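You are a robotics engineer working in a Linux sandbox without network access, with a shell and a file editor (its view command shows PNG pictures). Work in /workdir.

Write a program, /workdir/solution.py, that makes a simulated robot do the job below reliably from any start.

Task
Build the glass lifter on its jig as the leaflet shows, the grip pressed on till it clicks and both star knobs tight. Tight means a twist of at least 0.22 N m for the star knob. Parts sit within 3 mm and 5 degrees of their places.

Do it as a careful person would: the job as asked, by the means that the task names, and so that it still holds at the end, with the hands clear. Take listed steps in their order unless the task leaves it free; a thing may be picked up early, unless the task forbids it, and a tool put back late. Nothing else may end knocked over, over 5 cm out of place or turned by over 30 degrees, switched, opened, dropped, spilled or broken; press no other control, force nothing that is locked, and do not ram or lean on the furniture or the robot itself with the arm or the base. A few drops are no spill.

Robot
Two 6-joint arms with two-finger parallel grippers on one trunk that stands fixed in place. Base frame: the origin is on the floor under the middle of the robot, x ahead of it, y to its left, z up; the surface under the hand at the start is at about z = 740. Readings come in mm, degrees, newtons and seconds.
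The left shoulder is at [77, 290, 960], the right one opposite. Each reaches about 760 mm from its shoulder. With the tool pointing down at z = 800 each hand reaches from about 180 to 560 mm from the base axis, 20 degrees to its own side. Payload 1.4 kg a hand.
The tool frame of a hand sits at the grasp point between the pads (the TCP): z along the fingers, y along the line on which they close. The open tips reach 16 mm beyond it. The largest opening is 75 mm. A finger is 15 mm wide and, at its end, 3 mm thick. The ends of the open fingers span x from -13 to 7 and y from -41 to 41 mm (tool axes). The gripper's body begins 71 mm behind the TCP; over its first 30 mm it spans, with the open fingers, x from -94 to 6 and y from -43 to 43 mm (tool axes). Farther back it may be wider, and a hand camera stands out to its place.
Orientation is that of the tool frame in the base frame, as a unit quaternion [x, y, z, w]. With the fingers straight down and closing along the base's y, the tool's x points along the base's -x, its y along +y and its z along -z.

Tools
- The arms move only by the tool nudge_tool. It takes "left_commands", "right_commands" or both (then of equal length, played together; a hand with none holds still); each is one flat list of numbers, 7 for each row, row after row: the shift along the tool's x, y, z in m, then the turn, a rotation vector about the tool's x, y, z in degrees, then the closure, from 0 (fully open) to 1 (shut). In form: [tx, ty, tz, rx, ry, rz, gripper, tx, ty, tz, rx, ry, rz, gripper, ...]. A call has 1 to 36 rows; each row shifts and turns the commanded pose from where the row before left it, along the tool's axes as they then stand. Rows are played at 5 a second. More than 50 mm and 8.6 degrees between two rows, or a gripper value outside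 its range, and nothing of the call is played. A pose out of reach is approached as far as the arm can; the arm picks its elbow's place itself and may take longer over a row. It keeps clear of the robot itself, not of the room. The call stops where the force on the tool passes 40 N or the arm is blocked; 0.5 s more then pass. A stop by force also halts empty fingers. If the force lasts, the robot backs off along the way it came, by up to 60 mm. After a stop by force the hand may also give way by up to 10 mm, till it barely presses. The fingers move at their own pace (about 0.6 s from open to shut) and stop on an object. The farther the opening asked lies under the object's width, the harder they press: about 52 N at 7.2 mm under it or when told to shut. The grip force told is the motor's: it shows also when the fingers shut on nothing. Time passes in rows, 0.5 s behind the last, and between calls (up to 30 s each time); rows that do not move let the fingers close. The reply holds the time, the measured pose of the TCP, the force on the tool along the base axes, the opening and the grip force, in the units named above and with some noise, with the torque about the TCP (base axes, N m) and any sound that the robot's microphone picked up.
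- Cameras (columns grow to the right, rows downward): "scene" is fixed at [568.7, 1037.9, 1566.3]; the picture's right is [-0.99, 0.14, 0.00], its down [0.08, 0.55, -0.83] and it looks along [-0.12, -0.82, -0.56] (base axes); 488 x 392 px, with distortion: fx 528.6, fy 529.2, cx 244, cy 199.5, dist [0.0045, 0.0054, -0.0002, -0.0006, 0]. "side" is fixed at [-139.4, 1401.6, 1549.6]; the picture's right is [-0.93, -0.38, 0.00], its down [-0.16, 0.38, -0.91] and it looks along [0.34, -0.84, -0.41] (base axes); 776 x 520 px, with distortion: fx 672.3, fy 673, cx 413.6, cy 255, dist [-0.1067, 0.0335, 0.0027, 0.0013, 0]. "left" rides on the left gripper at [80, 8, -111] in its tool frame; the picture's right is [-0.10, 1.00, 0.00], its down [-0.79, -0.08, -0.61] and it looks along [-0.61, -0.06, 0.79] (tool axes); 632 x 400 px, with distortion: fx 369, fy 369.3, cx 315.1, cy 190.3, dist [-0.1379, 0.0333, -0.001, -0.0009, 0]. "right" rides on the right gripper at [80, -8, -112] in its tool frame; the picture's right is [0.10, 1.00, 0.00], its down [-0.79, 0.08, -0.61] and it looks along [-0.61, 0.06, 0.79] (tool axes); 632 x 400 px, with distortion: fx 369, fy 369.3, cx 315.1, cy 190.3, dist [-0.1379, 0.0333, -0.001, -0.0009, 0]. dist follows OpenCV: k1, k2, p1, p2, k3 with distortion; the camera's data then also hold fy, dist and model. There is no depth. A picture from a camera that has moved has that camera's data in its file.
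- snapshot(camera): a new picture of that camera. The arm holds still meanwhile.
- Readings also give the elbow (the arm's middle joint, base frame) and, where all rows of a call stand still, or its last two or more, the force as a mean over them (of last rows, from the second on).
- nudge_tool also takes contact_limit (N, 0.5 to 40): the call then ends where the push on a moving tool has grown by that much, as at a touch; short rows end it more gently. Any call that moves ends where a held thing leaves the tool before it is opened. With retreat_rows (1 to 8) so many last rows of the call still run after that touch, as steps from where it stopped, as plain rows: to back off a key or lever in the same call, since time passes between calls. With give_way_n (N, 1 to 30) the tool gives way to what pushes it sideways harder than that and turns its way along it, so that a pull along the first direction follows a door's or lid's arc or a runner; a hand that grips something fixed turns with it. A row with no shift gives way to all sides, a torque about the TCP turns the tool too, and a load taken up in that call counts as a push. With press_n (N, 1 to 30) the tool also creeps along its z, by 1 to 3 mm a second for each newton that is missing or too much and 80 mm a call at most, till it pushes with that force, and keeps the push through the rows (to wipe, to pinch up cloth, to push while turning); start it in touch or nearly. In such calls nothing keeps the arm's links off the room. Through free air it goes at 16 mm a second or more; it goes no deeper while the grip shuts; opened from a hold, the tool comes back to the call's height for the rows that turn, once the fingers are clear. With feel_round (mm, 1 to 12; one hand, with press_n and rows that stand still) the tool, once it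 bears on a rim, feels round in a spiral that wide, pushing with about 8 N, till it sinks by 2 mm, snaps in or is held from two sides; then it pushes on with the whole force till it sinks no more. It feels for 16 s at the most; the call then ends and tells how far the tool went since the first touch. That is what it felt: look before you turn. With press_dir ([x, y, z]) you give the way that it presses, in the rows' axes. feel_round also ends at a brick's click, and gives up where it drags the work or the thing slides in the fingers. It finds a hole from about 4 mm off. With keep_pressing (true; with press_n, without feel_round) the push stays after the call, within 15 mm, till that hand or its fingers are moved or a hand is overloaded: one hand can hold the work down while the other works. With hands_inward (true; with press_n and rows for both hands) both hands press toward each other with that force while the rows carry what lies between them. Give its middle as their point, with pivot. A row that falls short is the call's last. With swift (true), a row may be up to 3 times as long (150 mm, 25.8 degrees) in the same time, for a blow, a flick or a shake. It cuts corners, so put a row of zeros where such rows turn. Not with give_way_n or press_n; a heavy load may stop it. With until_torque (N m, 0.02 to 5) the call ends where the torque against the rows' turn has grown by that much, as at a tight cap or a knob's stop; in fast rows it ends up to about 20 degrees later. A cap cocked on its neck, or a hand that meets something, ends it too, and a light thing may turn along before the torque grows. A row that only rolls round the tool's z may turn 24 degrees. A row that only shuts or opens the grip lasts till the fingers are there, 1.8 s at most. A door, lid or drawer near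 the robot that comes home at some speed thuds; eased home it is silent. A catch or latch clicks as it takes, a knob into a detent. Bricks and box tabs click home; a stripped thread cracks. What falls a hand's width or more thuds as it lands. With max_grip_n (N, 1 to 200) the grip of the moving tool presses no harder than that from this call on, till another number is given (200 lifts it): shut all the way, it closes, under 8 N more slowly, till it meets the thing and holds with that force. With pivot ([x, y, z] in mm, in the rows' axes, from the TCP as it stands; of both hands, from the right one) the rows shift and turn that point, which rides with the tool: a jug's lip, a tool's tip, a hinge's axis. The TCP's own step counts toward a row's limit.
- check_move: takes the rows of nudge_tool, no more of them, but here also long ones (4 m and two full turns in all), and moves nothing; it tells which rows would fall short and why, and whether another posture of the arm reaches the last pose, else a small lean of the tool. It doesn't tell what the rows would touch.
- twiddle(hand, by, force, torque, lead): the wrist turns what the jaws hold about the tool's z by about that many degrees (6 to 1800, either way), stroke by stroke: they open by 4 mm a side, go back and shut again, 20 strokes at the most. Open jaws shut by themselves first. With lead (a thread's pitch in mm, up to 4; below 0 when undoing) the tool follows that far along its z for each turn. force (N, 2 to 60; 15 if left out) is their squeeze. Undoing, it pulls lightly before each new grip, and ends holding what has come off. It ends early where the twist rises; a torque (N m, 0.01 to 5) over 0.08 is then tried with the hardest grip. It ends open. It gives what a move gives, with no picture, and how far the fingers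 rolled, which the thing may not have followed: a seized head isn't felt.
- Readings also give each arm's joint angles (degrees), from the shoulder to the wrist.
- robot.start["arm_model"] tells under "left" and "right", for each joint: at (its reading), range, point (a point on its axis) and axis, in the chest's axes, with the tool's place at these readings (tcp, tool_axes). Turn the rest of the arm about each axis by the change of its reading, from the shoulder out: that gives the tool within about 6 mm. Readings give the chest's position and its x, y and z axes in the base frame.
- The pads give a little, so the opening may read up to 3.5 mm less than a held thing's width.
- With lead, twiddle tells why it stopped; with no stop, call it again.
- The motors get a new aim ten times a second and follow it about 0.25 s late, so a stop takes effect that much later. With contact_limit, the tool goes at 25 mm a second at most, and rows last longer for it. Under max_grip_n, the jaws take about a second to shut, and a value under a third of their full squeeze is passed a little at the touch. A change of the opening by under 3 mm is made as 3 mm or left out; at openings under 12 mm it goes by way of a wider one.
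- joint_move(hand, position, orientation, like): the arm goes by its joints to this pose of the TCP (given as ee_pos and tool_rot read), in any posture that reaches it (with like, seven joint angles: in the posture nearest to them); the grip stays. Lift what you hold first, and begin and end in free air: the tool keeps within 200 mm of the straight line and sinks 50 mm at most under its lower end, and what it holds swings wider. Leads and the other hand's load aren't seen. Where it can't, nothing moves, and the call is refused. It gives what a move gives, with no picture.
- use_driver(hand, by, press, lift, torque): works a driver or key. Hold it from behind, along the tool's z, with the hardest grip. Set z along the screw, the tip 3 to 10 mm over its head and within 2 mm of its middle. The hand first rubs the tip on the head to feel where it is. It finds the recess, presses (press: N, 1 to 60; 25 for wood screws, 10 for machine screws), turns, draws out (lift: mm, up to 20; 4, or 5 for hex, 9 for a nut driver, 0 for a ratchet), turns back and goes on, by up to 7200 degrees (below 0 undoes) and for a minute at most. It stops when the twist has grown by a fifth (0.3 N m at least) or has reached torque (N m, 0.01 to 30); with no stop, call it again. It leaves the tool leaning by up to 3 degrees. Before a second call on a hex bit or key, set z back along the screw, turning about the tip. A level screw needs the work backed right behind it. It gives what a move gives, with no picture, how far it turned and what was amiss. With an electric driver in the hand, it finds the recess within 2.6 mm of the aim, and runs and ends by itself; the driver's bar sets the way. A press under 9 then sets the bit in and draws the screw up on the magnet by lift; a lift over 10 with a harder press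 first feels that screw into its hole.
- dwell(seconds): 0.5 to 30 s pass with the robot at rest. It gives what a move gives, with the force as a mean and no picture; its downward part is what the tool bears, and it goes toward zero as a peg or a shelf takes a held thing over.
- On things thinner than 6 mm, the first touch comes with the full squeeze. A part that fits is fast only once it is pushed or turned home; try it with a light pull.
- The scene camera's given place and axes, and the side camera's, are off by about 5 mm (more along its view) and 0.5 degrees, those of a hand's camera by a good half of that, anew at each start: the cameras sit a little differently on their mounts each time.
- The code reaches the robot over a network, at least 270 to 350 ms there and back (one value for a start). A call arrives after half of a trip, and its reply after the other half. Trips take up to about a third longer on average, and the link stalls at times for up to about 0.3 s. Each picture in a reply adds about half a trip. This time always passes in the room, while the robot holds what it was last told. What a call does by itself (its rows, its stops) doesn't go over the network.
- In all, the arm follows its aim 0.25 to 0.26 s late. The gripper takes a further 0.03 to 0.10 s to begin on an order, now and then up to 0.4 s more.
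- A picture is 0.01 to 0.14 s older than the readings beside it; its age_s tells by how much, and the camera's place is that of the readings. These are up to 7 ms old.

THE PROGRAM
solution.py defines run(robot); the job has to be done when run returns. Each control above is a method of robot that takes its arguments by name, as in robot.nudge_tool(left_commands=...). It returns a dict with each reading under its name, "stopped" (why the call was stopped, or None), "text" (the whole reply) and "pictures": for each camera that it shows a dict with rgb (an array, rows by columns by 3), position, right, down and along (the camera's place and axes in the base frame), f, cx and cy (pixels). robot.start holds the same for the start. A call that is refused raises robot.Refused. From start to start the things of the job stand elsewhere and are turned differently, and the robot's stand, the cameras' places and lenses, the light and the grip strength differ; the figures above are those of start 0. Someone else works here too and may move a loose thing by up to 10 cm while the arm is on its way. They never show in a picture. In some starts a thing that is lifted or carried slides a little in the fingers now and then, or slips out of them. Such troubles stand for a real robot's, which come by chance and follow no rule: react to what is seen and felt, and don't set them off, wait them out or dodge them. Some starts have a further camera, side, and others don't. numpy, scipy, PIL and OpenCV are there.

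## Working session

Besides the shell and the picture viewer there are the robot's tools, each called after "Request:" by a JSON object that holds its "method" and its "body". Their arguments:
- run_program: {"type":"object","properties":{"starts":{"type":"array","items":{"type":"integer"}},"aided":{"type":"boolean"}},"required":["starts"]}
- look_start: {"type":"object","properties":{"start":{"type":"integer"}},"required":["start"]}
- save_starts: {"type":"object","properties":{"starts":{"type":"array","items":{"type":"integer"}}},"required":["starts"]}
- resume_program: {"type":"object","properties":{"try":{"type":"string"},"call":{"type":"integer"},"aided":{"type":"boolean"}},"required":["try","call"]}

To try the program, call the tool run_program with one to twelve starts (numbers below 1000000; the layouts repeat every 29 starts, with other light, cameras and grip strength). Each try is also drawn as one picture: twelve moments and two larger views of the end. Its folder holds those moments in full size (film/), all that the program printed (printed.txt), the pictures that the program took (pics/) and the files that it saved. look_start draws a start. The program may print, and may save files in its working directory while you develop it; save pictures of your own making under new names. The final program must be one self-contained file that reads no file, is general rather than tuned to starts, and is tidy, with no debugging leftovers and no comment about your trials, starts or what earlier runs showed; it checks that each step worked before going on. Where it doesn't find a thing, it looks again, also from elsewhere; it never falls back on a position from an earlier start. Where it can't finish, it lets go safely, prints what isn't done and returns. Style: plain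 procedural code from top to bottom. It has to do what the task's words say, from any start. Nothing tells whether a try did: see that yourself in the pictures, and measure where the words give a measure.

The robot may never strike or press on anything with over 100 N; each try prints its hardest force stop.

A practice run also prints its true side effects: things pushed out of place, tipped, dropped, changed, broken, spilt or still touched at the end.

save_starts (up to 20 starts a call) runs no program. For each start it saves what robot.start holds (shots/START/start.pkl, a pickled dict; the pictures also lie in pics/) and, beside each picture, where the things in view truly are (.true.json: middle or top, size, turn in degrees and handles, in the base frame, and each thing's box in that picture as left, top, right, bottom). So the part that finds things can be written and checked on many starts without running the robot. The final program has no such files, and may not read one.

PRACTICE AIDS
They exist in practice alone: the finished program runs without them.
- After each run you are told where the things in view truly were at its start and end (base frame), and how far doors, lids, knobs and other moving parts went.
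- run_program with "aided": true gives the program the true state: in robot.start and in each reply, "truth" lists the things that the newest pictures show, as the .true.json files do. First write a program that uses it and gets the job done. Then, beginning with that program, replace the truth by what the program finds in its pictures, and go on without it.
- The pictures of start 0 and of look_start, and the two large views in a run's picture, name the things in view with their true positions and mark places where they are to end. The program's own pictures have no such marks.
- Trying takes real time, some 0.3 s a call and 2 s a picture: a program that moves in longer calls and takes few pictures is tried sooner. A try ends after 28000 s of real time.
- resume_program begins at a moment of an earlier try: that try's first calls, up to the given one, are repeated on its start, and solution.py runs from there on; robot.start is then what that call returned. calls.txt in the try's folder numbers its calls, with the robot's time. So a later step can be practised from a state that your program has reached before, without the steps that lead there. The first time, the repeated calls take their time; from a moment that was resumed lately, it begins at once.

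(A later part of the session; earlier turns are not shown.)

```bash
cd /workdir && cat src/50_find.py src/60_plan.py
```

```text
# ------------------------------------------------------------------ finding the parts

CELL = 2.0
CORNER = np.array([130.0, -780.0])
GRID = CORNER + CELL * np.stack(np.meshgrid(np.arange(390), np.arange(690), indexing='ij'), -1)
HUES = dict(table=(0, 0), grey=(0.37, 0.16), wood=(0.92, 0.54), yellow=(1.44, 1.05), red=(1.68, 0.33))
# colour, height of the face that shows it, width of the clear margin around the part, turns to try
LOOKS = dict(jig=('warm', 0, 20, range(0, 180, 6)), body=('warm', 15, 14, range(0, 180, 6)),
             pad=('grey', 5, 12, [0]), spring=('grey', 7, 10, [0]), grip=('dark', 8, 10, range(0, 180, 10)),
             knob=('red', 14, 10, [0]))
TURNS = dict(pad=np.arange(0, 360, 4), knob=np.arange(-24, 25, 4))
COUNT = dict(pad=2, spring=2, body=1, grip=1, knob=2)


def colours(p):
    """How much each pixel looks like each material, from 0 to 1."""
    if 'colours' not in p:
        light = np.log((cv2.GaussianBlur(p['image'], (0, 0), 0.9) + 6) / TABLE_COLOUR).astype(np.float32)
        u, v = light[..., 0] - light[..., 2], light[..., 1] - light[..., 2]
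        nearest = np.argmin([(u - a) ** 2 + 2 * (v - b) ** 2 for a, b in HUES.values()], 0)
        maps = {name: (nearest == k).astype(np.float32) for k, name in enumerate(HUES)}
        maps['grey'] = np.clip((u - 0.08) / 0.16, 0, 1) * (nearest < 2)
        maps['dark'] = maps['grey'] * np.clip(1 - 3 * light.mean(2), 0, 1)
        maps['warm'] = maps['wood'] + maps['yellow']
        maps['white'] = ((nearest == 1) & (light.mean(2) > 0)).astype(np.float32)
        p['colours'] = maps
    return p['colours']


def from_above(p, places, height, images, mask=None, farthest=620.0):
    """Lays images onto level places at a height. Gives them, and which places the picture shows."""
    X = apply(inv(camera_pose(p)), np.dstack([places, np.full(places.shape[:2], height)]))
    u = project(p, X)
    seen = in_view(p, X, u, p['mask'] if mask is None else mask) & (np.linalg.norm(X, axis=2) < farthest)
    return [sample(image, u) for image in images], seen.astype(np.float32)


def footprint(kind, T, size, corner):
    """The cells that a part covers."""
    cells = np.zeros(size, np.uint8)
    for corners in SHAPE[kind]['corners']:
        hull = cv2.convexHull(((apply(T, corners)[:, 1::-1] - corner[::-1]) / CELL * 16).round().astype(np.int32))
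        cv2.fillConvexPoly(cells, hull, 1, shift=4)
    return cells


def grown(cells, mm):
    n = 2 * int(round(mm / CELL)) + 1
    return cv2.dilate(cells, cv2.getStructuringElement(cv2.MORPH_ELLIPSE, (n, n)))


def candidates(p, kind, floor, near=None, radius=0.0, most=4):
    """Places where the colours suggest a part, best first."""
    colour, height, margin, turns = LOOKS[kind]
    half = int((max(np.linalg.norm(c[:, :2], axis=1).max() for c in SHAPE[kind]['corners']) + margin + 6) / CELL)
    stride = 3 if half > 60 else 1
    half -= half % stride
    places = GRID[::stride, ::stride]
    if near is not None:
        span = np.arange(-(radius + half * CELL), radius + half * CELL, stride * CELL)
        places = near[:2] + np.dstack(np.meshgrid(span, span, indexing='ij'))
    (own, table), seen = from_above(p, places, floor + height, [colours(p)[colour], colours(p)['table']])
    matches = []
    for turn in turns:
        inside = footprint(kind, frame(rz(turn)), (2 * half + 1,) * 2, -half * CELL * np.ones(2))
        around = grown(inside, margin + 4) - grown(inside, 4)
        terms = (2 * own - 1, inside[::stride, ::stride]), (0.5 * table - 1.5 * own, around[::stride, ::stride])
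        matches.append(sum(cv2.filter2D(a * seen, -1, k / np.float32(k.sum()), borderType=0) for a, k in terms))
    best, match, found = np.argmax(matches, 0), np.max(matches, 0), []
    if near is not None:
        match[np.linalg.norm(places - near[:2], axis=2) > radius] = 0
    while len(found) < most and match.max() > 0.4:
        cell = np.unravel_index(match.argmax(), match.shape)
        found.append((frame(rz(turns[best[cell]]), [*places[cell], floor]), match[cell]))
        match[np.linalg.norm(places - places[cell], axis=2) < CELL * half] = 0
    return found


def match_part(p, kind, T, level=(1.5, 0.7), search=8.0, turns=(), mask=None, blockers=()):
    """Fits a part that rests near a pose. level: how well its height and lean are known. Adds the world pose."""
    camera, shape = camera_pose(p), SHAPE[kind]
    expected = inv(camera) @ T
    sigma = [2 * search, 2 * search, level[0], level[1], level[1], 0.01 if kind == 'spring' else 15]
    radius = np.clip(search * p['f'] / max(expected[2, 3], 80), 4, 60)
    swings = (-5, -2.5, 0, 2.5, 5) if kind in ('body', 'grip') and search > 5 else (0,)
    start = max((slide(p, expected @ frame(rz(a)), shape, radius, max(1.0, radius / 12), mask, blockers)
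                 for a in swings), key=lambda tried: tried[1])[0]
    ray = start[:3, 3]
    start[:3, 3] = ray * (expected[:3, 2] @ expected[:3, 3]) / (expected[:3, 2] @ ray)
    m = fit(p, expected, shape, sigma, start, (9, 5, 3) if kind in ('jig', 'body') else (5, 3), mask, blockers)
    if len(turns):
        start = spin(p, m['T'], shape, turns, mask, blockers)
        m = fit(p, start, shape, sigma, None, (3,), mask, blockers)
    m = fit(p, frame(expected[:3, :3] @ rz(yaw_of(inv(expected) @ m['T'])), expected[:3, 3]), shape, sigma, m['T'],
            (2.5,), mask, blockers)
    return dict(m, kind=kind, pose=camera @ m['T'])


def find(p, kind, near=None, radius=0.0, floor=TABLE):
    """The parts of a kind that a picture shows, best first."""
    found = [dict(match_part(p, kind, T, turns=TURNS.get(kind, ())), colour=colour)
             for T, colour in candidates(p, kind, floor, near, radius)]
    return sorted(found, key=lambda m: -m['score'])


def find_jig(pictures):
    """Finds the jig in the pictures and calibrates the arms on it."""
    for p in pictures:
        for T, _ in candidates(p, 'jig', JIG_TOP, most=1):
            m = match_part(p, 'jig', T, (20, 4), 20)
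            log('jig', p['hand'], m['pose'][:3, 3], m['score'], m['count'], m['share'])  #D
            if m['share'] > 0.6 and record_sighting(p, m) and 'jig' not in STATE:
                STATE['jig'] = frame(rz(yaw_of(m['pose']) % 180), [*m['pose'][:2, 3], JIG_TOP])
    if 'jig' not in STATE:
        return False
    for level, search in (((8, 2), 20), ((3, 1), 6)):
        calibrate()
        STATE['sightings'] = []
        for p in pictures:
            record_sighting(p, match_part(p, 'jig', STATE['jig'], level, search))
    calibrate()
    return True


def evidence(m):
    """How surely a match is the part: above 0.3 is good."""
    return max(0.0, m['score'] - 0.45) / 0.45 * m['colour'] * min(1.0, m['share'] + 0.1)


def take_stock(pictures, kind):
    """The loose parts of a kind that the pictures agree on, surest first."""
    groups = []
    for m in sorted((m for p in pictures for m in find(p, kind)), key=evidence, reverse=True):
        group = next((g for g in groups if apart(g[0]['pose'], m['pose']) < 18), None)
        if group is not None:
            group.append(m)
        elif evidence(m) > 0.3:
            groups.append([m])
    groups.sort(key=lambda g: -sum(map(evidence, g)))
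    log('stock', kind, [(g[0]['pose'][:2, 3].round(), round(sum(map(evidence, g)), 1)) for g in groups])  #D
    return [dict(kind=kind, pose=agreed_pose(g)) for g in groups]


def agreed_pose(matches):
    """The level pose that most of the matches share."""
    period = SYMMETRY[matches[0]['kind']] or 360
    weights = np.array([evidence(m) * (m['count'] / m['T'][2, 3]) for m in matches])
    yaws = np.array([yaw_of(m['pose']) for m in matches])
    agree = np.abs(wrap(yaws[:, None] - yaws, period)) < 6
    place = weights @ np.array([m['pose'][:3, 3] for m in matches]) / weights.sum()
    return frame(rz(yaws[(agree @ weights + 0.01 * weights).argmax()]), place)


def map_room(pictures):
    """Maps the bare table, and how high whatever else stands on it may be. The leaflet leans back from its foot."""
    bare, shown, white = (np.zeros(GRID.shape[:2], np.float32) for _ in range(3))
    for p in pictures:
        (table, paper), seen = from_above(p, GRID, TABLE, [colours(p)['table'], colours(p)['white']], farthest=750)
        bare, shown, white = bare + seen * table, shown + seen, white + seen * paper
    bare = cv2.morphologyEx((bare > 0.5).astype(np.uint8), cv2.MORPH_OPEN, np.ones((3, 3), np.uint8))
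    for thing in [*STATE['things'], dict(kind='jig', pose=STATE['jig'])]:
        bare |= grown(footprint(thing['kind'], thing['pose'], bare.shape, CORNER), 22)
    blocked = ((1 - bare) * (shown > 0) * (GRID[..., 0] > STATE['jig'][0, 3] + 40)).astype(np.uint8)
    blocked = cv2.morphologyEx(blocked, cv2.MORPH_OPEN, np.ones((25, 25), np.uint8))
    paper = cv2.morphologyEx(blocked * (white > 0.4 * shown), cv2.MORPH_CLOSE, np.ones((41, 41), np.uint8))
    depth = np.cumsum(blocked, 0) * CELL
    leans = (paper * (depth < 40)).sum(0) > 10
    STATE['bare'] = bare
    heights = blocked * np.where(leans, np.minimum(10 + 1.45 * depth, 275), 275)
    STATE['room'] = TABLE + grown(heights.astype(np.float32), 10)


# ------------------------------------------------------------------ planning

ROUND = range(0, 360, 15)
# pinch: height of the pinched faces' middle; tips: lowest height of the finger tips; turns of the hand on the
# part; offsets along it; squeeze in N; slant: the pitch of the hand that costs one point
GRASP = dict(pad=dict(pinch=17, tips=9, width=12.0, turns=(0, 90, 180, 270), offsets=(0,), squeeze=200, slant=22),
             spring=dict(pinch=7.5, tips=2.5, width=24.9, turns=ROUND, offsets=(0,), squeeze=20, slant=22),
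             body=dict(pinch=39.6, tips=26, width=21.7, turns=(0, 180), offsets=(0, -20, 20), squeeze=200, slant=15),
             grip=dict(pinch=7.5, tips=2.5, width=29.0, turns=(0, 180), offsets=(0, -18, 18, -36), squeeze=30, slant=15),
             knob=dict(pinch=12.6, tips=4, width=41.0, turns=ROUND, offsets=(0,), squeeze=200, slant=15))
DEPTH = dict(pad=36, spring=11, body=22, grip=11, knob=14)
WEIGHT_OF = dict(pad=0.6, spring=0.0, body=2.0, grip=0.2, knob=0.2)
TOP = dict(pad=STUD_TOP, spring=SPRING_TOP, body=SHOULDER_TOP, grip=GRIP_TOP, knob=KNOB_TOP)
# the edge by which a part is drawn over the table: half its straight length, radius, height; height of the tips
HOOK = dict(pad=(0, 8.5, 22, 10), spring=(0, 12.5, 12.5, 4), body=(35, 11, 48, 36), grip=(35, 14.5, 13, 4),
            knob=(0, 20.5, 17, 5))
PITCHES = (0, 8, 16, 23, 29, 35, 40, -10, -20, -30)
GAP = 16.0
SHELF = 140.0


def hand_points(h, width):
    """Points on the outside of the gripper, its camera and the wrist, in the tool frame."""
    z = np.array([16, 11, 6, 0, -7, -14, -24, -36, -51, -68])
    back, thick = np.interp(-z, [-16, 14, 51, 68], [-9, -28, -53, -80]), np.interp(-z, [-16, 14, 51], [2, 6.5, 23])
    fingers = [(x, f * (width / 2 + y), level) for level, b, t in zip(z, back, thick)
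               for x in (7.5, b / 2 + 3.75, b) for y in (0, t) for f in (1, -1)]
    wide = max(43, width / 2 + 23)
    body = itertools.product(np.linspace(-94, 7, 5), np.linspace(-wide, wide, 5), (-69, -101))
    camera = itertools.product((35, 64, 96), 8 * SIDE[h] + np.array([-18, 0, 18]), (-94, -130))
    wrist = [circle(45, level, -44, 8) for level in (-140, -190, -240)]
    return np.vstack([fingers, list(body), list(camera), *wrist])


def load_points(kind):
    return np.vstack([corners[::max(1, len(corners) // 40)] for corners in SHAPE[kind]['corners']])


def map_at(cells, X):
    index = np.clip(((X[:, :2] - CORNER) / CELL).round().astype(int), 0, np.array(cells.shape) - 1)
    return cells[index[:, 0], index[:, 1]]


def clearance(X, ignore=(), most=25.0):
    """The least distance of points from the room, the jig and the parts."""
    least = min(most, (X[:, 2] - map_at(STATE['room'], X)).min())
    for thing in [*STATE['things'], dict(kind='jig', pose=STATE['jig'])]:
        if any(thing is other for other in ignore):
            continue
        shape, Y = SHAPE[thing['kind']], apply(inv(thing['pose']), X)
        for corners, planes in zip(shape['corners'], shape['planes']):
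            near = Y[((Y > corners.min(0) - least) & (Y < corners.max(0) + least)).all(1)]
            if len(near):
                least = min(least, (near @ planes[:, :3].T + planes[:, 3]).max(1).min())
        if least < 0:
            break
    return least


def grasp_pose(kind, turn, pitch, offset):
    """The tool's pose on a part."""
    g = GRASP[kind]
    depth = (g['pinch'] - g['tips'] - 8 * abs(np.sin(np.radians(pitch)))) / np.cos(np.radians(pitch))
    return frame(rz(turn)) @ pointing([offset, 0, g['pinch']], 0, pitch) @ shift([1, 0, depth - 16])


def off_shelf(h, q):
    """How far the hand stays in front of the robot's own shelf."""
    corners = [(96, -20, -130), (96, 20, -130), (96, -20, -94), (96, 20, -94), (-94, -45, -70), (-94, 45, -70),
               (7, -60, -70), (7, 60, -70)]
    return apply(forward(h, q), corners)[:, 0].min() - SHELF


def strain(h, poses):
    """The cost of the worst of some tool poses: high near the joints' limits, infinite out of reach."""
    worst = 0.0
    for T in poses:
        q = joints_for(h, T)
        if q is None or off_shelf(h, q) < 0:
            return np.inf
        margin = np.minimum(q - LOW, HIGH - q) / [20, 20, 25, 8, 30, 20]
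        worst = max(worst, 1.5 * (np.clip(1 - margin, 0, 1) ** 2).sum() + (q[5] / 170) ** 2 + (q[0] / 70) ** 2)
    return worst


def pose_cost(h, T, hover, width, ignore):
    """The cost of working at a tool pose that is reached from a hover pose."""
    cost = strain(h, (T, hover))
    if cost < np.inf:
        points = hand_points(h, width)
        free = clearance(np.vstack([apply(between(T, hover, s), points) for s in (0, 0.2, 0.5, 1)]), ignore)
        aside = clearance(apply(shift([0, 0, 7]) @ T, points), ignore)
        cost += np.inf if free < 1 else max(0, 9 - aside) / 3
    return cost


def backed_off(T, mm):
    return T @ shift([0, 0, -mm])


def raised(T, mm):
    return shift([0, 0, mm]) @ T


def hold_costs(h, thing, pose, taking):
    """The cost of each way to hold a part at a pose, by turn, pitch and offset."""
    kind = thing['kind']
    g = GRASP[kind]
    costs = np.zeros((len(g['turns']), len(PITCHES), len(g['offsets'])))
    for index in np.ndindex(costs.shape):
        T = pose @ grasp_pose(kind, g['turns'][index[0]], PITCHES[index[1]], g['offsets'][index[2]])
        costs[index] = pose_cost(h, T, backed_off(T, 55) if taking else raised(T, 55), g['width'] + GAP, [thing])
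    return costs


def best_move(thing, goal, exact, taking=None):
    """The cheapest way to move a part to a goal in one go: cost, hand and grasp. exact: the goal is on the jig."""
    kind, best = thing['kind'], (np.inf, None, None)
    g = GRASP[kind]
    for h in HANDS:
        take = hold_costs(h, thing, thing['pose'], True) if taking is None else taking[h]
        if take.min() == np.inf:
            continue
        put = hold_costs(h, thing, goal, False)
        awkward = (np.array(PITCHES)[:, None] / (g['slant'] if exact else 30)) ** 2 + (np.array(g['offsets']) / 25) ** 2
        costs = take + awkward + (put if kind == 'pad' else put.min(0))
        turn, pitch, offset = np.unravel_index(costs.argmin(), costs.shape)
        if costs.min() < best[0]:
            best = costs.min(), h, grasp_pose(kind, g['turns'][turn], PITCHES[pitch], g['offsets'][offset])
    return best


def elbow_room(thing):
    """For each cell, how far the bare table around it is free of all but this part."""
    free = STATE['bare'] * (STATE['room'] <= TABLE)
    for other in [*STATE['things'], dict(kind='jig', pose=STATE['jig'])]:
        if other is not thing:
            free = free * (1 - footprint(other['kind'], other['pose'], free.shape, CORNER))
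    return cv2.distanceTransform(np.pad(free.astype(np.uint8), 1), cv2.DIST_L2, 5)[1:-1, 1:-1] * CELL


def free_spots(thing, goal):
    """Places on the bare table where a part can be set down on its way to a goal, the handiest first."""
    size = np.linalg.norm(load_points(thing['kind'])[:, :2], axis=1).max()
    width = elbow_room(thing)
    reach = [[np.linalg.norm(GRID - shoulder(h)[:2], axis=2) if np.linalg.norm(T[:2, 3] - shoulder(h)[:2]) < 680 else 9e3
              + 0 * width for h in HANDS] for T in (thing['pose'], goal)]
    cost = sum((np.abs(np.array(pair) - 390).min(0) / 90) ** 2 for pair in reach)
    cost = cost + np.linalg.norm(GRID - goal[:2, 3], axis=2) / 400 + np.clip(size + 50 - width, 0, None) / 20
    cost[(width < size + 14) | (GRID[..., 0] < 250)] = np.inf
    spots = []
    while len(spots) < 4 and cost.min() < np.inf:
        spots.append(GRID[np.unravel_index(cost.argmin(), cost.shape)])
        cost[np.linalg.norm(GRID - spots[-1], axis=2) < 70] = np.inf
    return spots


def plan_move(thing, goal):
    """Plans a part's way to the jig: cost, hand, grasp, and a pose on the table if it has to be regripped there."""
    taking = {h: hold_costs(h, thing, thing['pose'], True) for h in HANDS}
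    best = (*best_move(thing, goal, True, taking), None)
    if best[0] > 4.5 and min(costs.min() for costs in taking.values()) < np.inf:
        turns = dict(pad=(0, 90, 180, 270), grip=(0, 45, 90, 135), body=(0,)).get(thing['kind'], (0,))
        for spot, turn in itertools.product(free_spots(thing, goal), turns):
            stop = frame(goal[:3, :3] @ rz(turn), [*spot, TABLE])
            cost, h, grasp = best_move(thing, stop, False, taking)
            if cost + 2 < best[0]:
                start, thing['pose'] = thing['pose'], stop
                cost += 2 + best_move(thing, goal, True)[0]
                thing['pose'] = start
                best = min(best, (cost, h, grasp, stop), key=lambda plan: plan[0])
    return best


def rake_pose(thing, R, pull):
    """Where shut fingers, turned as R, go down behind a part to draw it along."""
    T = thing['pose']
    half, radius, height, tips = HOOK[thing['kind']]
    slant = abs(T[:3, 0] @ pull) * (half > 0)
    depth = min((radius + 12 * slant) / np.sqrt(1.001 - slant ** 2), half + radius)
    corners = np.array([[-9, 0, 16], [7, 0, 16]]) @ R.T
    lowest = corners[:, 2].min()
    rise = max(0.0, (height - tips - corners[:, 2].mean() + lowest) / -R[2, 2])
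    touch = R @ [-1 - 0.3 * rise, 0, 16 - rise]
    return frame(R, T[:3, 3] - (depth + 12) * pull - touch * [1, 1, 0] + (tips - lowest) * UP)


def plan_rake(thing):
    """Plans how to draw a part nearer over the table: cost, hand, turn of the tool, way and length of the pull."""
    kind, pose, best = thing['kind'], thing['pose'], (np.inf, None, None, None, None)
    free, lengths, points = elbow_room(thing), np.arange(0, 161, 10.0), apply(pose, load_points(kind))
    for h, lean, roll, aside, swerve in itertools.product(HANDS, (20, 30, 38, 45, 51, 56, 61), range(-105, 106, 15),
                                                          (-20, 0, 20), (0, -12, 12)):
        out = (pose[:3, 3] - shoulder(h)) * [1, 1, 0]
        R = rz(np.degrees(np.arctan2(out[1], out[0])) + aside) @ ry(-lean) @ rz(roll) @ FLIP
        pull = rz(swerve) @ unit(R[:, 1] * [1, 1, 0]) * -np.sign(R[:, 1] @ out)
        slant = np.degrees(np.arcsin(abs(pose[:3, 0] @ pull))) * (HOOK[kind][0] > 0)
        start = rake_pose(thing, R, pull)
        if 38 < slant < 78 or strain(h, [start]) == np.inf:
            continue
        gaps = np.array([map_at(free, points + length * pull).min() for length in lengths])
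        distances = np.linalg.norm(out + lengths[:, None] * pull, axis=1)
        worth = np.where(np.minimum.accumulate(gaps) >= min(gaps[0], 12), distances[0] - distances.clip(470), 0)
        worth = worth / 12 - lengths / 100 - np.clip(24 - gaps, 0, None) / 8
        length = lengths[worth.argmax()]
        cost = (lean / 40) ** 2 + (swerve / 10) ** 2 + (min(slant, 30) / 18) ** 2 - worth.max()
        if length and cost < best[0]:
            cost += max(pose_cost(h, T, raised(T, 35), 0, [thing])
                        for T in (shift(s * pull) @ start for s in np.linspace(0, length + 8, 4)))
            best = min(best, (cost, h, R, pull, length), key=lambda plan: plan[0])
    return best


def route(h, goal, width):
    """A joint path to a tool pose that keeps the hand and its load clear, and as low as that allows."""
    arm = ARM[h]
    start, end = arm['q'], joints_for(h, goal, 4)
    if end is None:
        raise Failed('a pose is out of reach')
    points, ignore = np.vstack([hand_points(h, width), hand_points(h, arm['width'])]), []
    if arm['held']:
        points, ignore = np.vstack([points, apply(arm['in hand'], load_points(arm['held']['kind']))]), [arm['held']]
    tried = []
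    for lift, tuck in itertools.product((0, 4, 8, 14, 22, 32), (0, 1)):
        up = np.array([0, -lift * (1 + tuck), lift * tuck * 1.2, lift * (1 - 0.2 * tuck), 0, 0])
        stops = [start, *(np.clip(q + up, np.minimum(LOW, q), np.maximum(HIGH, q)) for q in (start, end)), end]
        legs = [np.linspace(a, b, 2 + int(np.abs(b - a).max() / 3))[1:] for a, b in zip(stops, stops[1:])]
        path = np.vstack(legs)
        free = [min(clearance(apply(true_chain(h, q)[2], points), ignore), off_shelf(h, q) + 16) for q in (start, *path)]
        tried.append((min(free) - min(16, free[0], free[-1]), path))
        if tried[-1][0] > -1.5:
            break
    spare, path = max(tried, key=lambda option: option[0])
    log(h, 'route', len(tried), spare)  #D
    if spare < -12:
        raise Failed('there is no clear way for the %s hand' % h)
    return path
```

```bash
cd /workdir && cat src/70_look.py src/80_handle.py
```

```text
# ------------------------------------------------------------------ looking around

PARK = {h: pointing([240, 490 * SIDE[h], 950], 40 * SIDE[h]) for h in HANDS}
# place of the tool, its yaw and its pitch
SURVEY = dict(left=[((360, 270, 960), 85, 0), ((370, 430, 955), -90, 0), ((400, 260, 980), 5, 10),
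                    ((370, 150, 955), -90, 0), ((400, 90, 950), -25, 12), ((380, 200, 950), -50, 0)],
              right=[((340, -380, 960), -85, 0), ((360, -510, 955), 72, 0), ((400, -360, 980), -10, 10),
                     ((370, -230, 955), 90, 0), ((400, -170, 950), 25, 12), ((380, -280, 950), 50, 0)])


def travel(h, goal, width=None):
    """Takes a hand to a pose by a clear way; the other hand makes room first."""
    arm = ARM[h]
    if goal is not PARK[h]:
        park(OTHER[h])
    arm['parked'] = goal is PARK[h]
    width = arm['asked'] if width is None else width
    return follow(h, route(h, goal, width), 16 if arm['held'] else 28, width)


def park(h):
    if not ARM[h]['parked']:
        travel(h, PARK[h])


def first_look():
    """Looks over the table with both hands, high above everything on it."""
    pictures = [develop(h, STATE['robot'].start['pictures'][h]) for h in HANDS]
    for h in HANDS:
        follow(h, [joints_for(h, PARK[h], 8)], 28)
    for h in HANDS:
        for view in SURVEY[h]:
            follow(h, [joints_for(h, pointing(*view), 8)], 28, OPEN if view is SURVEY[h][-1] else 0.0)
            pictures.append(snapshot(h))
        follow(h, [joints_for(h, PARK[h], 8)], 28, 0.0)
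        fit_mount(h, [p for p in pictures if p['hand'] == h])
        ARM[h].update(parked=True, lens=pictures[-2])
    return pictures


def shown_from(p, camera, places):
    X = apply(inv(camera), places)
    return in_view(p, X, project(p, X), p['mask']) * np.clip((640 - np.linalg.norm(X, axis=1)) / 240, 0, 1)


def look_around(places, wanted, views):
    """Yields pictures, each from where a hand's camera shows most of the wanted places not shown before."""
    places, options = np.c_[places, np.full(len(places), TABLE)], []
    for h, bearing, reach, turn, pitch in itertools.product(HANDS, range(-60, 61, 15), (260, 340, 420),
                                                            range(-105, 106, 35), (0, 15)):
        T = pointing(shoulder(h) + rz(bearing) @ [reach, 0, -35], bearing + turn, pitch)
        if strain(h, [T]) < 3 and abs(T[1, 3]) < 560 and clearance(apply(T, hand_points(h, 0))) > 20:
            options.append((h, T, shown_from(ARM[h]['lens'], T @ ARM[h]['mount'], places)))
    for _ in range(views):
        h, T, shown = options.pop(int(np.argmax([option[2] @ wanted for option in options])))
        wanted = wanted * (1 - 0.85 * shown)
        travel(h, T, 0.0)
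        yield snapshot(h)


def is_known(m, but=None):
    return any(t is not but and t['kind'] == m['kind'] and apart(t['pose'], m['pose']) < 18 for t in STATE['things'])


def on_jig(T):
    x, y, _ = np.abs(apply(inv(STATE['jig']), T[:3, 3]))
    return x < 195 and y < 60


def spot(p, thing, near, radius):
    """The best match of a loose part in a picture, on the table or on the jig, or None."""
    found = [m for floor in (TABLE, JIG_TOP) for m in find(p, thing['kind'], near, radius, floor)
             if on_jig(m['pose']) == (floor == JIG_TOP) and evidence(m) > 0.3 and not is_known(m, thing)]
    return max(found, key=evidence, default=None)


def search(thing, likely):
    """Finds a part that is not where it was, looking first around some likely places."""
    places = GRID[5::10, 5::10].reshape(-1, 2)
    off = np.linalg.norm(places[:, None] - np.array(likely)[None, :, :2], axis=2).min(1)
    inside = (STATE['room'][5::10, 5::10].ravel() <= TABLE) & (places[:, 0] < 800) & (np.abs(places[:, 1] + 100) < 620)
    for p in look_around(places, inside * (0.004 + np.exp(-(off / 110) ** 4)), 12):
        m = spot(p, thing, None, 0.0)
        show('search', p, m)  #D
        if m is not None:
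            thing['pose'] = m['pose']
            return
    raise Failed('a %s cannot be found' % thing['kind'])


def survey():
    """Finds the jig and the parts, calibrates the arms and maps the room."""
    pictures = first_look()
    if not find_jig(pictures):
        raise Failed('the jig cannot be found')
    missing = []
    for kind, count in COUNT.items():
        found = take_stock(pictures, kind)[:count]
        STATE['things'] += found
        missing += [dict(kind=kind)] * (count - len(found))
    map_room(pictures)
    unseen = GRID[(STATE['bare'] == 0) & (GRID[..., 0] > STATE['jig'][0, 3] - 180)][::200]
    for thing in map(dict, missing):
        search(thing, unseen)
        STATE['things'].append(thing)


# ------------------------------------------------------------------ taking and setting down

def nearest_turn(kind, T, like):
    """Of a part's equivalent poses, the one that is turned most like another pose."""
    turn = yaw_of(inv(T) @ like)
    return T @ frame(rz(turn - wrap(turn, SYMMETRY[kind]) if SYMMETRY[kind] else turn))


def neighbours(p, thing):
    """The other parts and their poses in a picture, for what they hide."""
    camera = inv(camera_pose(p))
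    return [(camera @ other['pose'], SHAPE[other['kind']]) for other in STATE['things']
            if other is not thing and apart(other['pose'], thing['pose']) < 280]


def recheck(p, thing):
    """Fits a loose part where it should lie, or else nearby. Gives the match or None."""
    kind = thing['kind']
    level = (2.0, 0.8) if lean_of(thing['pose']) < 2.5 else (3.0, 3.0)
    m = match_part(p, kind, thing['pose'], level, 9, TURNS.get(kind, ()), None, neighbours(p, thing))
    if m['score'] < 0.62 or m['count'] < 25:
        log('recheck failed', kind, m['score'], m['count'])  #D
        show('recheck', p, m)  #D
        m = spot(p, thing, thing['pose'][:3, 3], 130)
    return m


def look_at(h, thing, likely):
    """Brings a loose part's pose up to date. False if the hand had to leave to find it."""
    p = snapshot(h)
    m = recheck(p, thing)
    show('look_' + thing['kind'], p, m)  #D
    if m is None:
        search(thing, [likely[:3, 3]])
        return False
    thing['pose'] = nearest_turn(thing['kind'], m['pose'], likely)
    log(h, 'look', thing['kind'], untwist(inv(likely) @ thing['pose']), m['score'], m['count'])  #D
    return True


def take(h, thing, grasp):
    """Picks a part up. False if it lay elsewhere or did not come along; its pose is then up to date."""
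    arm, kind = ARM[h], thing['kind']
    g = GRASP[kind]
    goal, planned = thing['pose'] @ grasp, thing['pose']
    low = max(24, TOP[kind] - g['tips'] + 8)
    for back in (low + 40, low):
        if back > low:
            travel(h, backed_off(goal, back), g['width'] + GAP)
        else:
            go_straight(h, backed_off(goal, back), 10)
        if not look_at(h, thing, planned):
            return False
        grip_on = thing['pose'] @ frame(rz(yaw_of(inv(thing['pose']) @ planned))) if len(g['turns']) > 4 else thing['pose']
        goal = grip_on @ grasp
        if apart(goal, planned @ grasp) > 12 or abs(yaw_of(inv(planned) @ grip_on)) > 8 or straight(h, goal) is None:
            return False
    go_straight(h, goal, 5)
    settle(h, goal, [0, 0, 10], (1.0, 1.0, 2.0, 2.0), 5)
    before = tool_pose(h)
    width = set_fingers(h, 0.0, 7, max_grip_n=g['squeeze'])
    log(h, 'closed', width, 'error', untwist(inv(goal) @ before), 'after', untwist(inv(goal) @ tool_pose(h)))  #D
    if abs(width - g['width'] + 1) > 4.5:
        let_go(h, g['width'] + GAP, backed_off(goal, low + 40))
        return False
    in_hand = inv(before) @ thing['pose']
    in_hand[1, 3] -= apply(in_hand, [*grasp[:2, 3], g['pinch']])[1]
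    arm.pop('hold score', None)
    arm.update({'held': thing, 'in hand': in_hand, 'first in hand': in_hand, 'hold width': width,
                'weight': WEIGHT_OF[kind], 'trail': [before[:3, 3]]})
    go_straight(h, raised(tool_pose(h), 58 if on_jig(thing['pose']) else 28), 6)
    check_hold(h, snapshot(h))
    return True


def rake(thing):
    """Draws a part that lies too far away nearer, with shut fingers, and finds where it came to lie."""
    cost, h, R, pull, length = plan_rake(thing)
    log('rake', thing['kind'], cost, h, pull, length)  #D
    if h is None:
        raise Failed('a %s lies out of reach' % thing['kind'])
    planned = thing['pose']
    travel(h, raised(rake_pose(thing, R, pull), 35), 0.0)
    if not look_at(h, thing, planned):
        return
    start = rake_pose(thing, R, pull)
    end = shift((length + 8) * pull) @ start
    if apart(thing['pose'], planned) > 15 or any(joints_for(h, T, 3) is None for T in (start, end)):
        return
    go_straight(h, raised(start, 14), 6)
    go_straight(h, start, 3)
    settle(h, start, [0, 0, 16], (2.0, 1.2, 4.0, 4.0), 4)
    go_straight(h, end, 6)
    show('raked', snapshot(h))  #D
    go_straight(h, shift(35 * UP - 8 * pull) @ end, 6)
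    thing['pose'] = shift(length * pull) @ thing['pose']
    look_at(h, thing, thing['pose'])


def let_go(h, width, away):
    """Opens the fingers and leaves straight."""
    ARM[h].update(held=None, weight=0.0, press=0.0)
    play(h, [neutral(h, ARM[h]['q'])] * 5, [width] * 5, max_grip_n=200)
    for share in (1, 0.7, 0.4):
        goal = between(tool_pose(h), away, share)
        if straight(h, goal) is not None:
            return go_straight(h, goal, 7)


def fit_held(h, p):
    """Fits the held part in the hand's own picture. It can slide along the pads and swing between them."""
    arm = ARM[h]
    kind, in_hand = arm['held']['kind'], arm['in hand']
    shape, to_camera = SHAPE[kind], inv(arm['mount'])

    def fit_near(pose, spread, start=None):
        to_part = adjoint(inv(pose) @ shift([0, 0, 10]))
        prior = np.linalg.inv(to_part @ np.diag(np.square(spread)) @ to_part.T)
        if kind == 'spring':
            ray = np.r_[unit(inv(to_camera @ pose)[:3, 3]), 0, 0, 0]
            prior += 30 * np.outer(ray, ray) + np.diag([0, 0, 0, 1, 1, 1e4])
        return fit(p, to_camera @ pose, shape, prior, start, (9, 5, 3, 2.5) if spread[0] > 1 else (3, 2.5))

    m = fit_near(in_hand, [4, 1, 4, 2, 6, 3])
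    if 'hold score' in arm:
        same = fit_near(in_hand, [0.2, 0.2, 0.2, 0.2, 0.3, 0.2])
        m = same if same['score'] > max(m['score'], arm['hold score']) - 0.1 else m
    for swing, sunk in itertools.product((0, -8, 8, -16, 16, -30, 30, -45, 45, -60, 60), (0, 0.35, 0.7)):
        if m['score'] > (0.75 if abs(swing) < 20 else 0.6):
            break
        pose = frame(ry(swing), [0, 0, 10]) @ shift([0, 0, -10]) @ in_hand @ shift([0, 0, -sunk * DEPTH[kind]])
        start = slide(p, to_camera @ pose, shape, 36, 3)[0]
        if kind == 'knob':
            start = spin(p, start, shape, TURNS[kind])
        m = max(m, fit_near(pose, [4, 1, 4, 2, 6, 3], start), key=lambda tried: tried['score'])
    return m


def check_hold(h, p):
    """Measures how the part sits in the hand."""
    arm = ARM[h]
    m = fit_held(h, p)
    log(h, 'held', arm['held']['kind'], arm['width'], untwist(arm['mount'] @ m['T'] @ inv(arm['in hand'])), m['score'], m['count'])  #D
    STATE['last held'] = m  #D
    show('held', p, m)  #D
    arm['trail'].append(tool_pose(h)[:3, 3])
    if m['score'] < 0.45:
        raise Slipped(h)
    arm.update({'in hand': arm['mount'] @ m['T'], 'hold score': m['score']})
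    if np.abs(untwist(inv(arm['first in hand']) @ arm['in hand']) / [9, 9, 0.55 * DEPTH[arm['held']['kind']], 14, 14, 90]).max() > 1:
        raise Slipped(h)


def best_turn(h, goal):
    """The turn of the held part, among those that fit its place, at which the hand sets it down most easily."""
    arm = ARM[h]
    thing = arm['held']
    g = GRASP[thing['kind']]
    turns = [frame(rz(a)) for a in (g['turns'] if thing['kind'] != 'pad' else (0,))]
    poses = [goal @ turn @ inv(arm['in hand']) for turn in turns]
    costs = [min(pose_cost(h, raised(T, 3), raised(T, 55), g['width'] + 10, [thing]), 20 + strain(h, [T])) for T in poses]
    log(h, 'best turn', min(costs))  #D
    return turns[int(np.argmin(costs))]


def release(h):
    """Lets the held part go where it stands, and leaves upward."""
    arm = ARM[h]
    thing = arm['held']
    thing['pose'] = tool_pose(h) @ arm['in hand']
    let_go(h, GRASP[thing['kind']]['width'] + 12, raised(tool_pose(h), 58))


def set_down(h, place):
    """Sets the held part down on the table."""
    arm = ARM[h]
    thing = arm['held']
    place = place @ best_turn(h, place)
    travel(h, raised(place @ inv(arm['in hand']), 28))
    check_hold(h, snapshot(h))
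    go_straight(h, place @ inv(arm['in hand']), 4)
    bear(h, 3.0)
    release(h)
    thing['pose'] = frame(rz(yaw_of(thing['pose'])), [*thing['pose'][:2, 3], TABLE])
    look_at(h, thing, thing['pose'])
```

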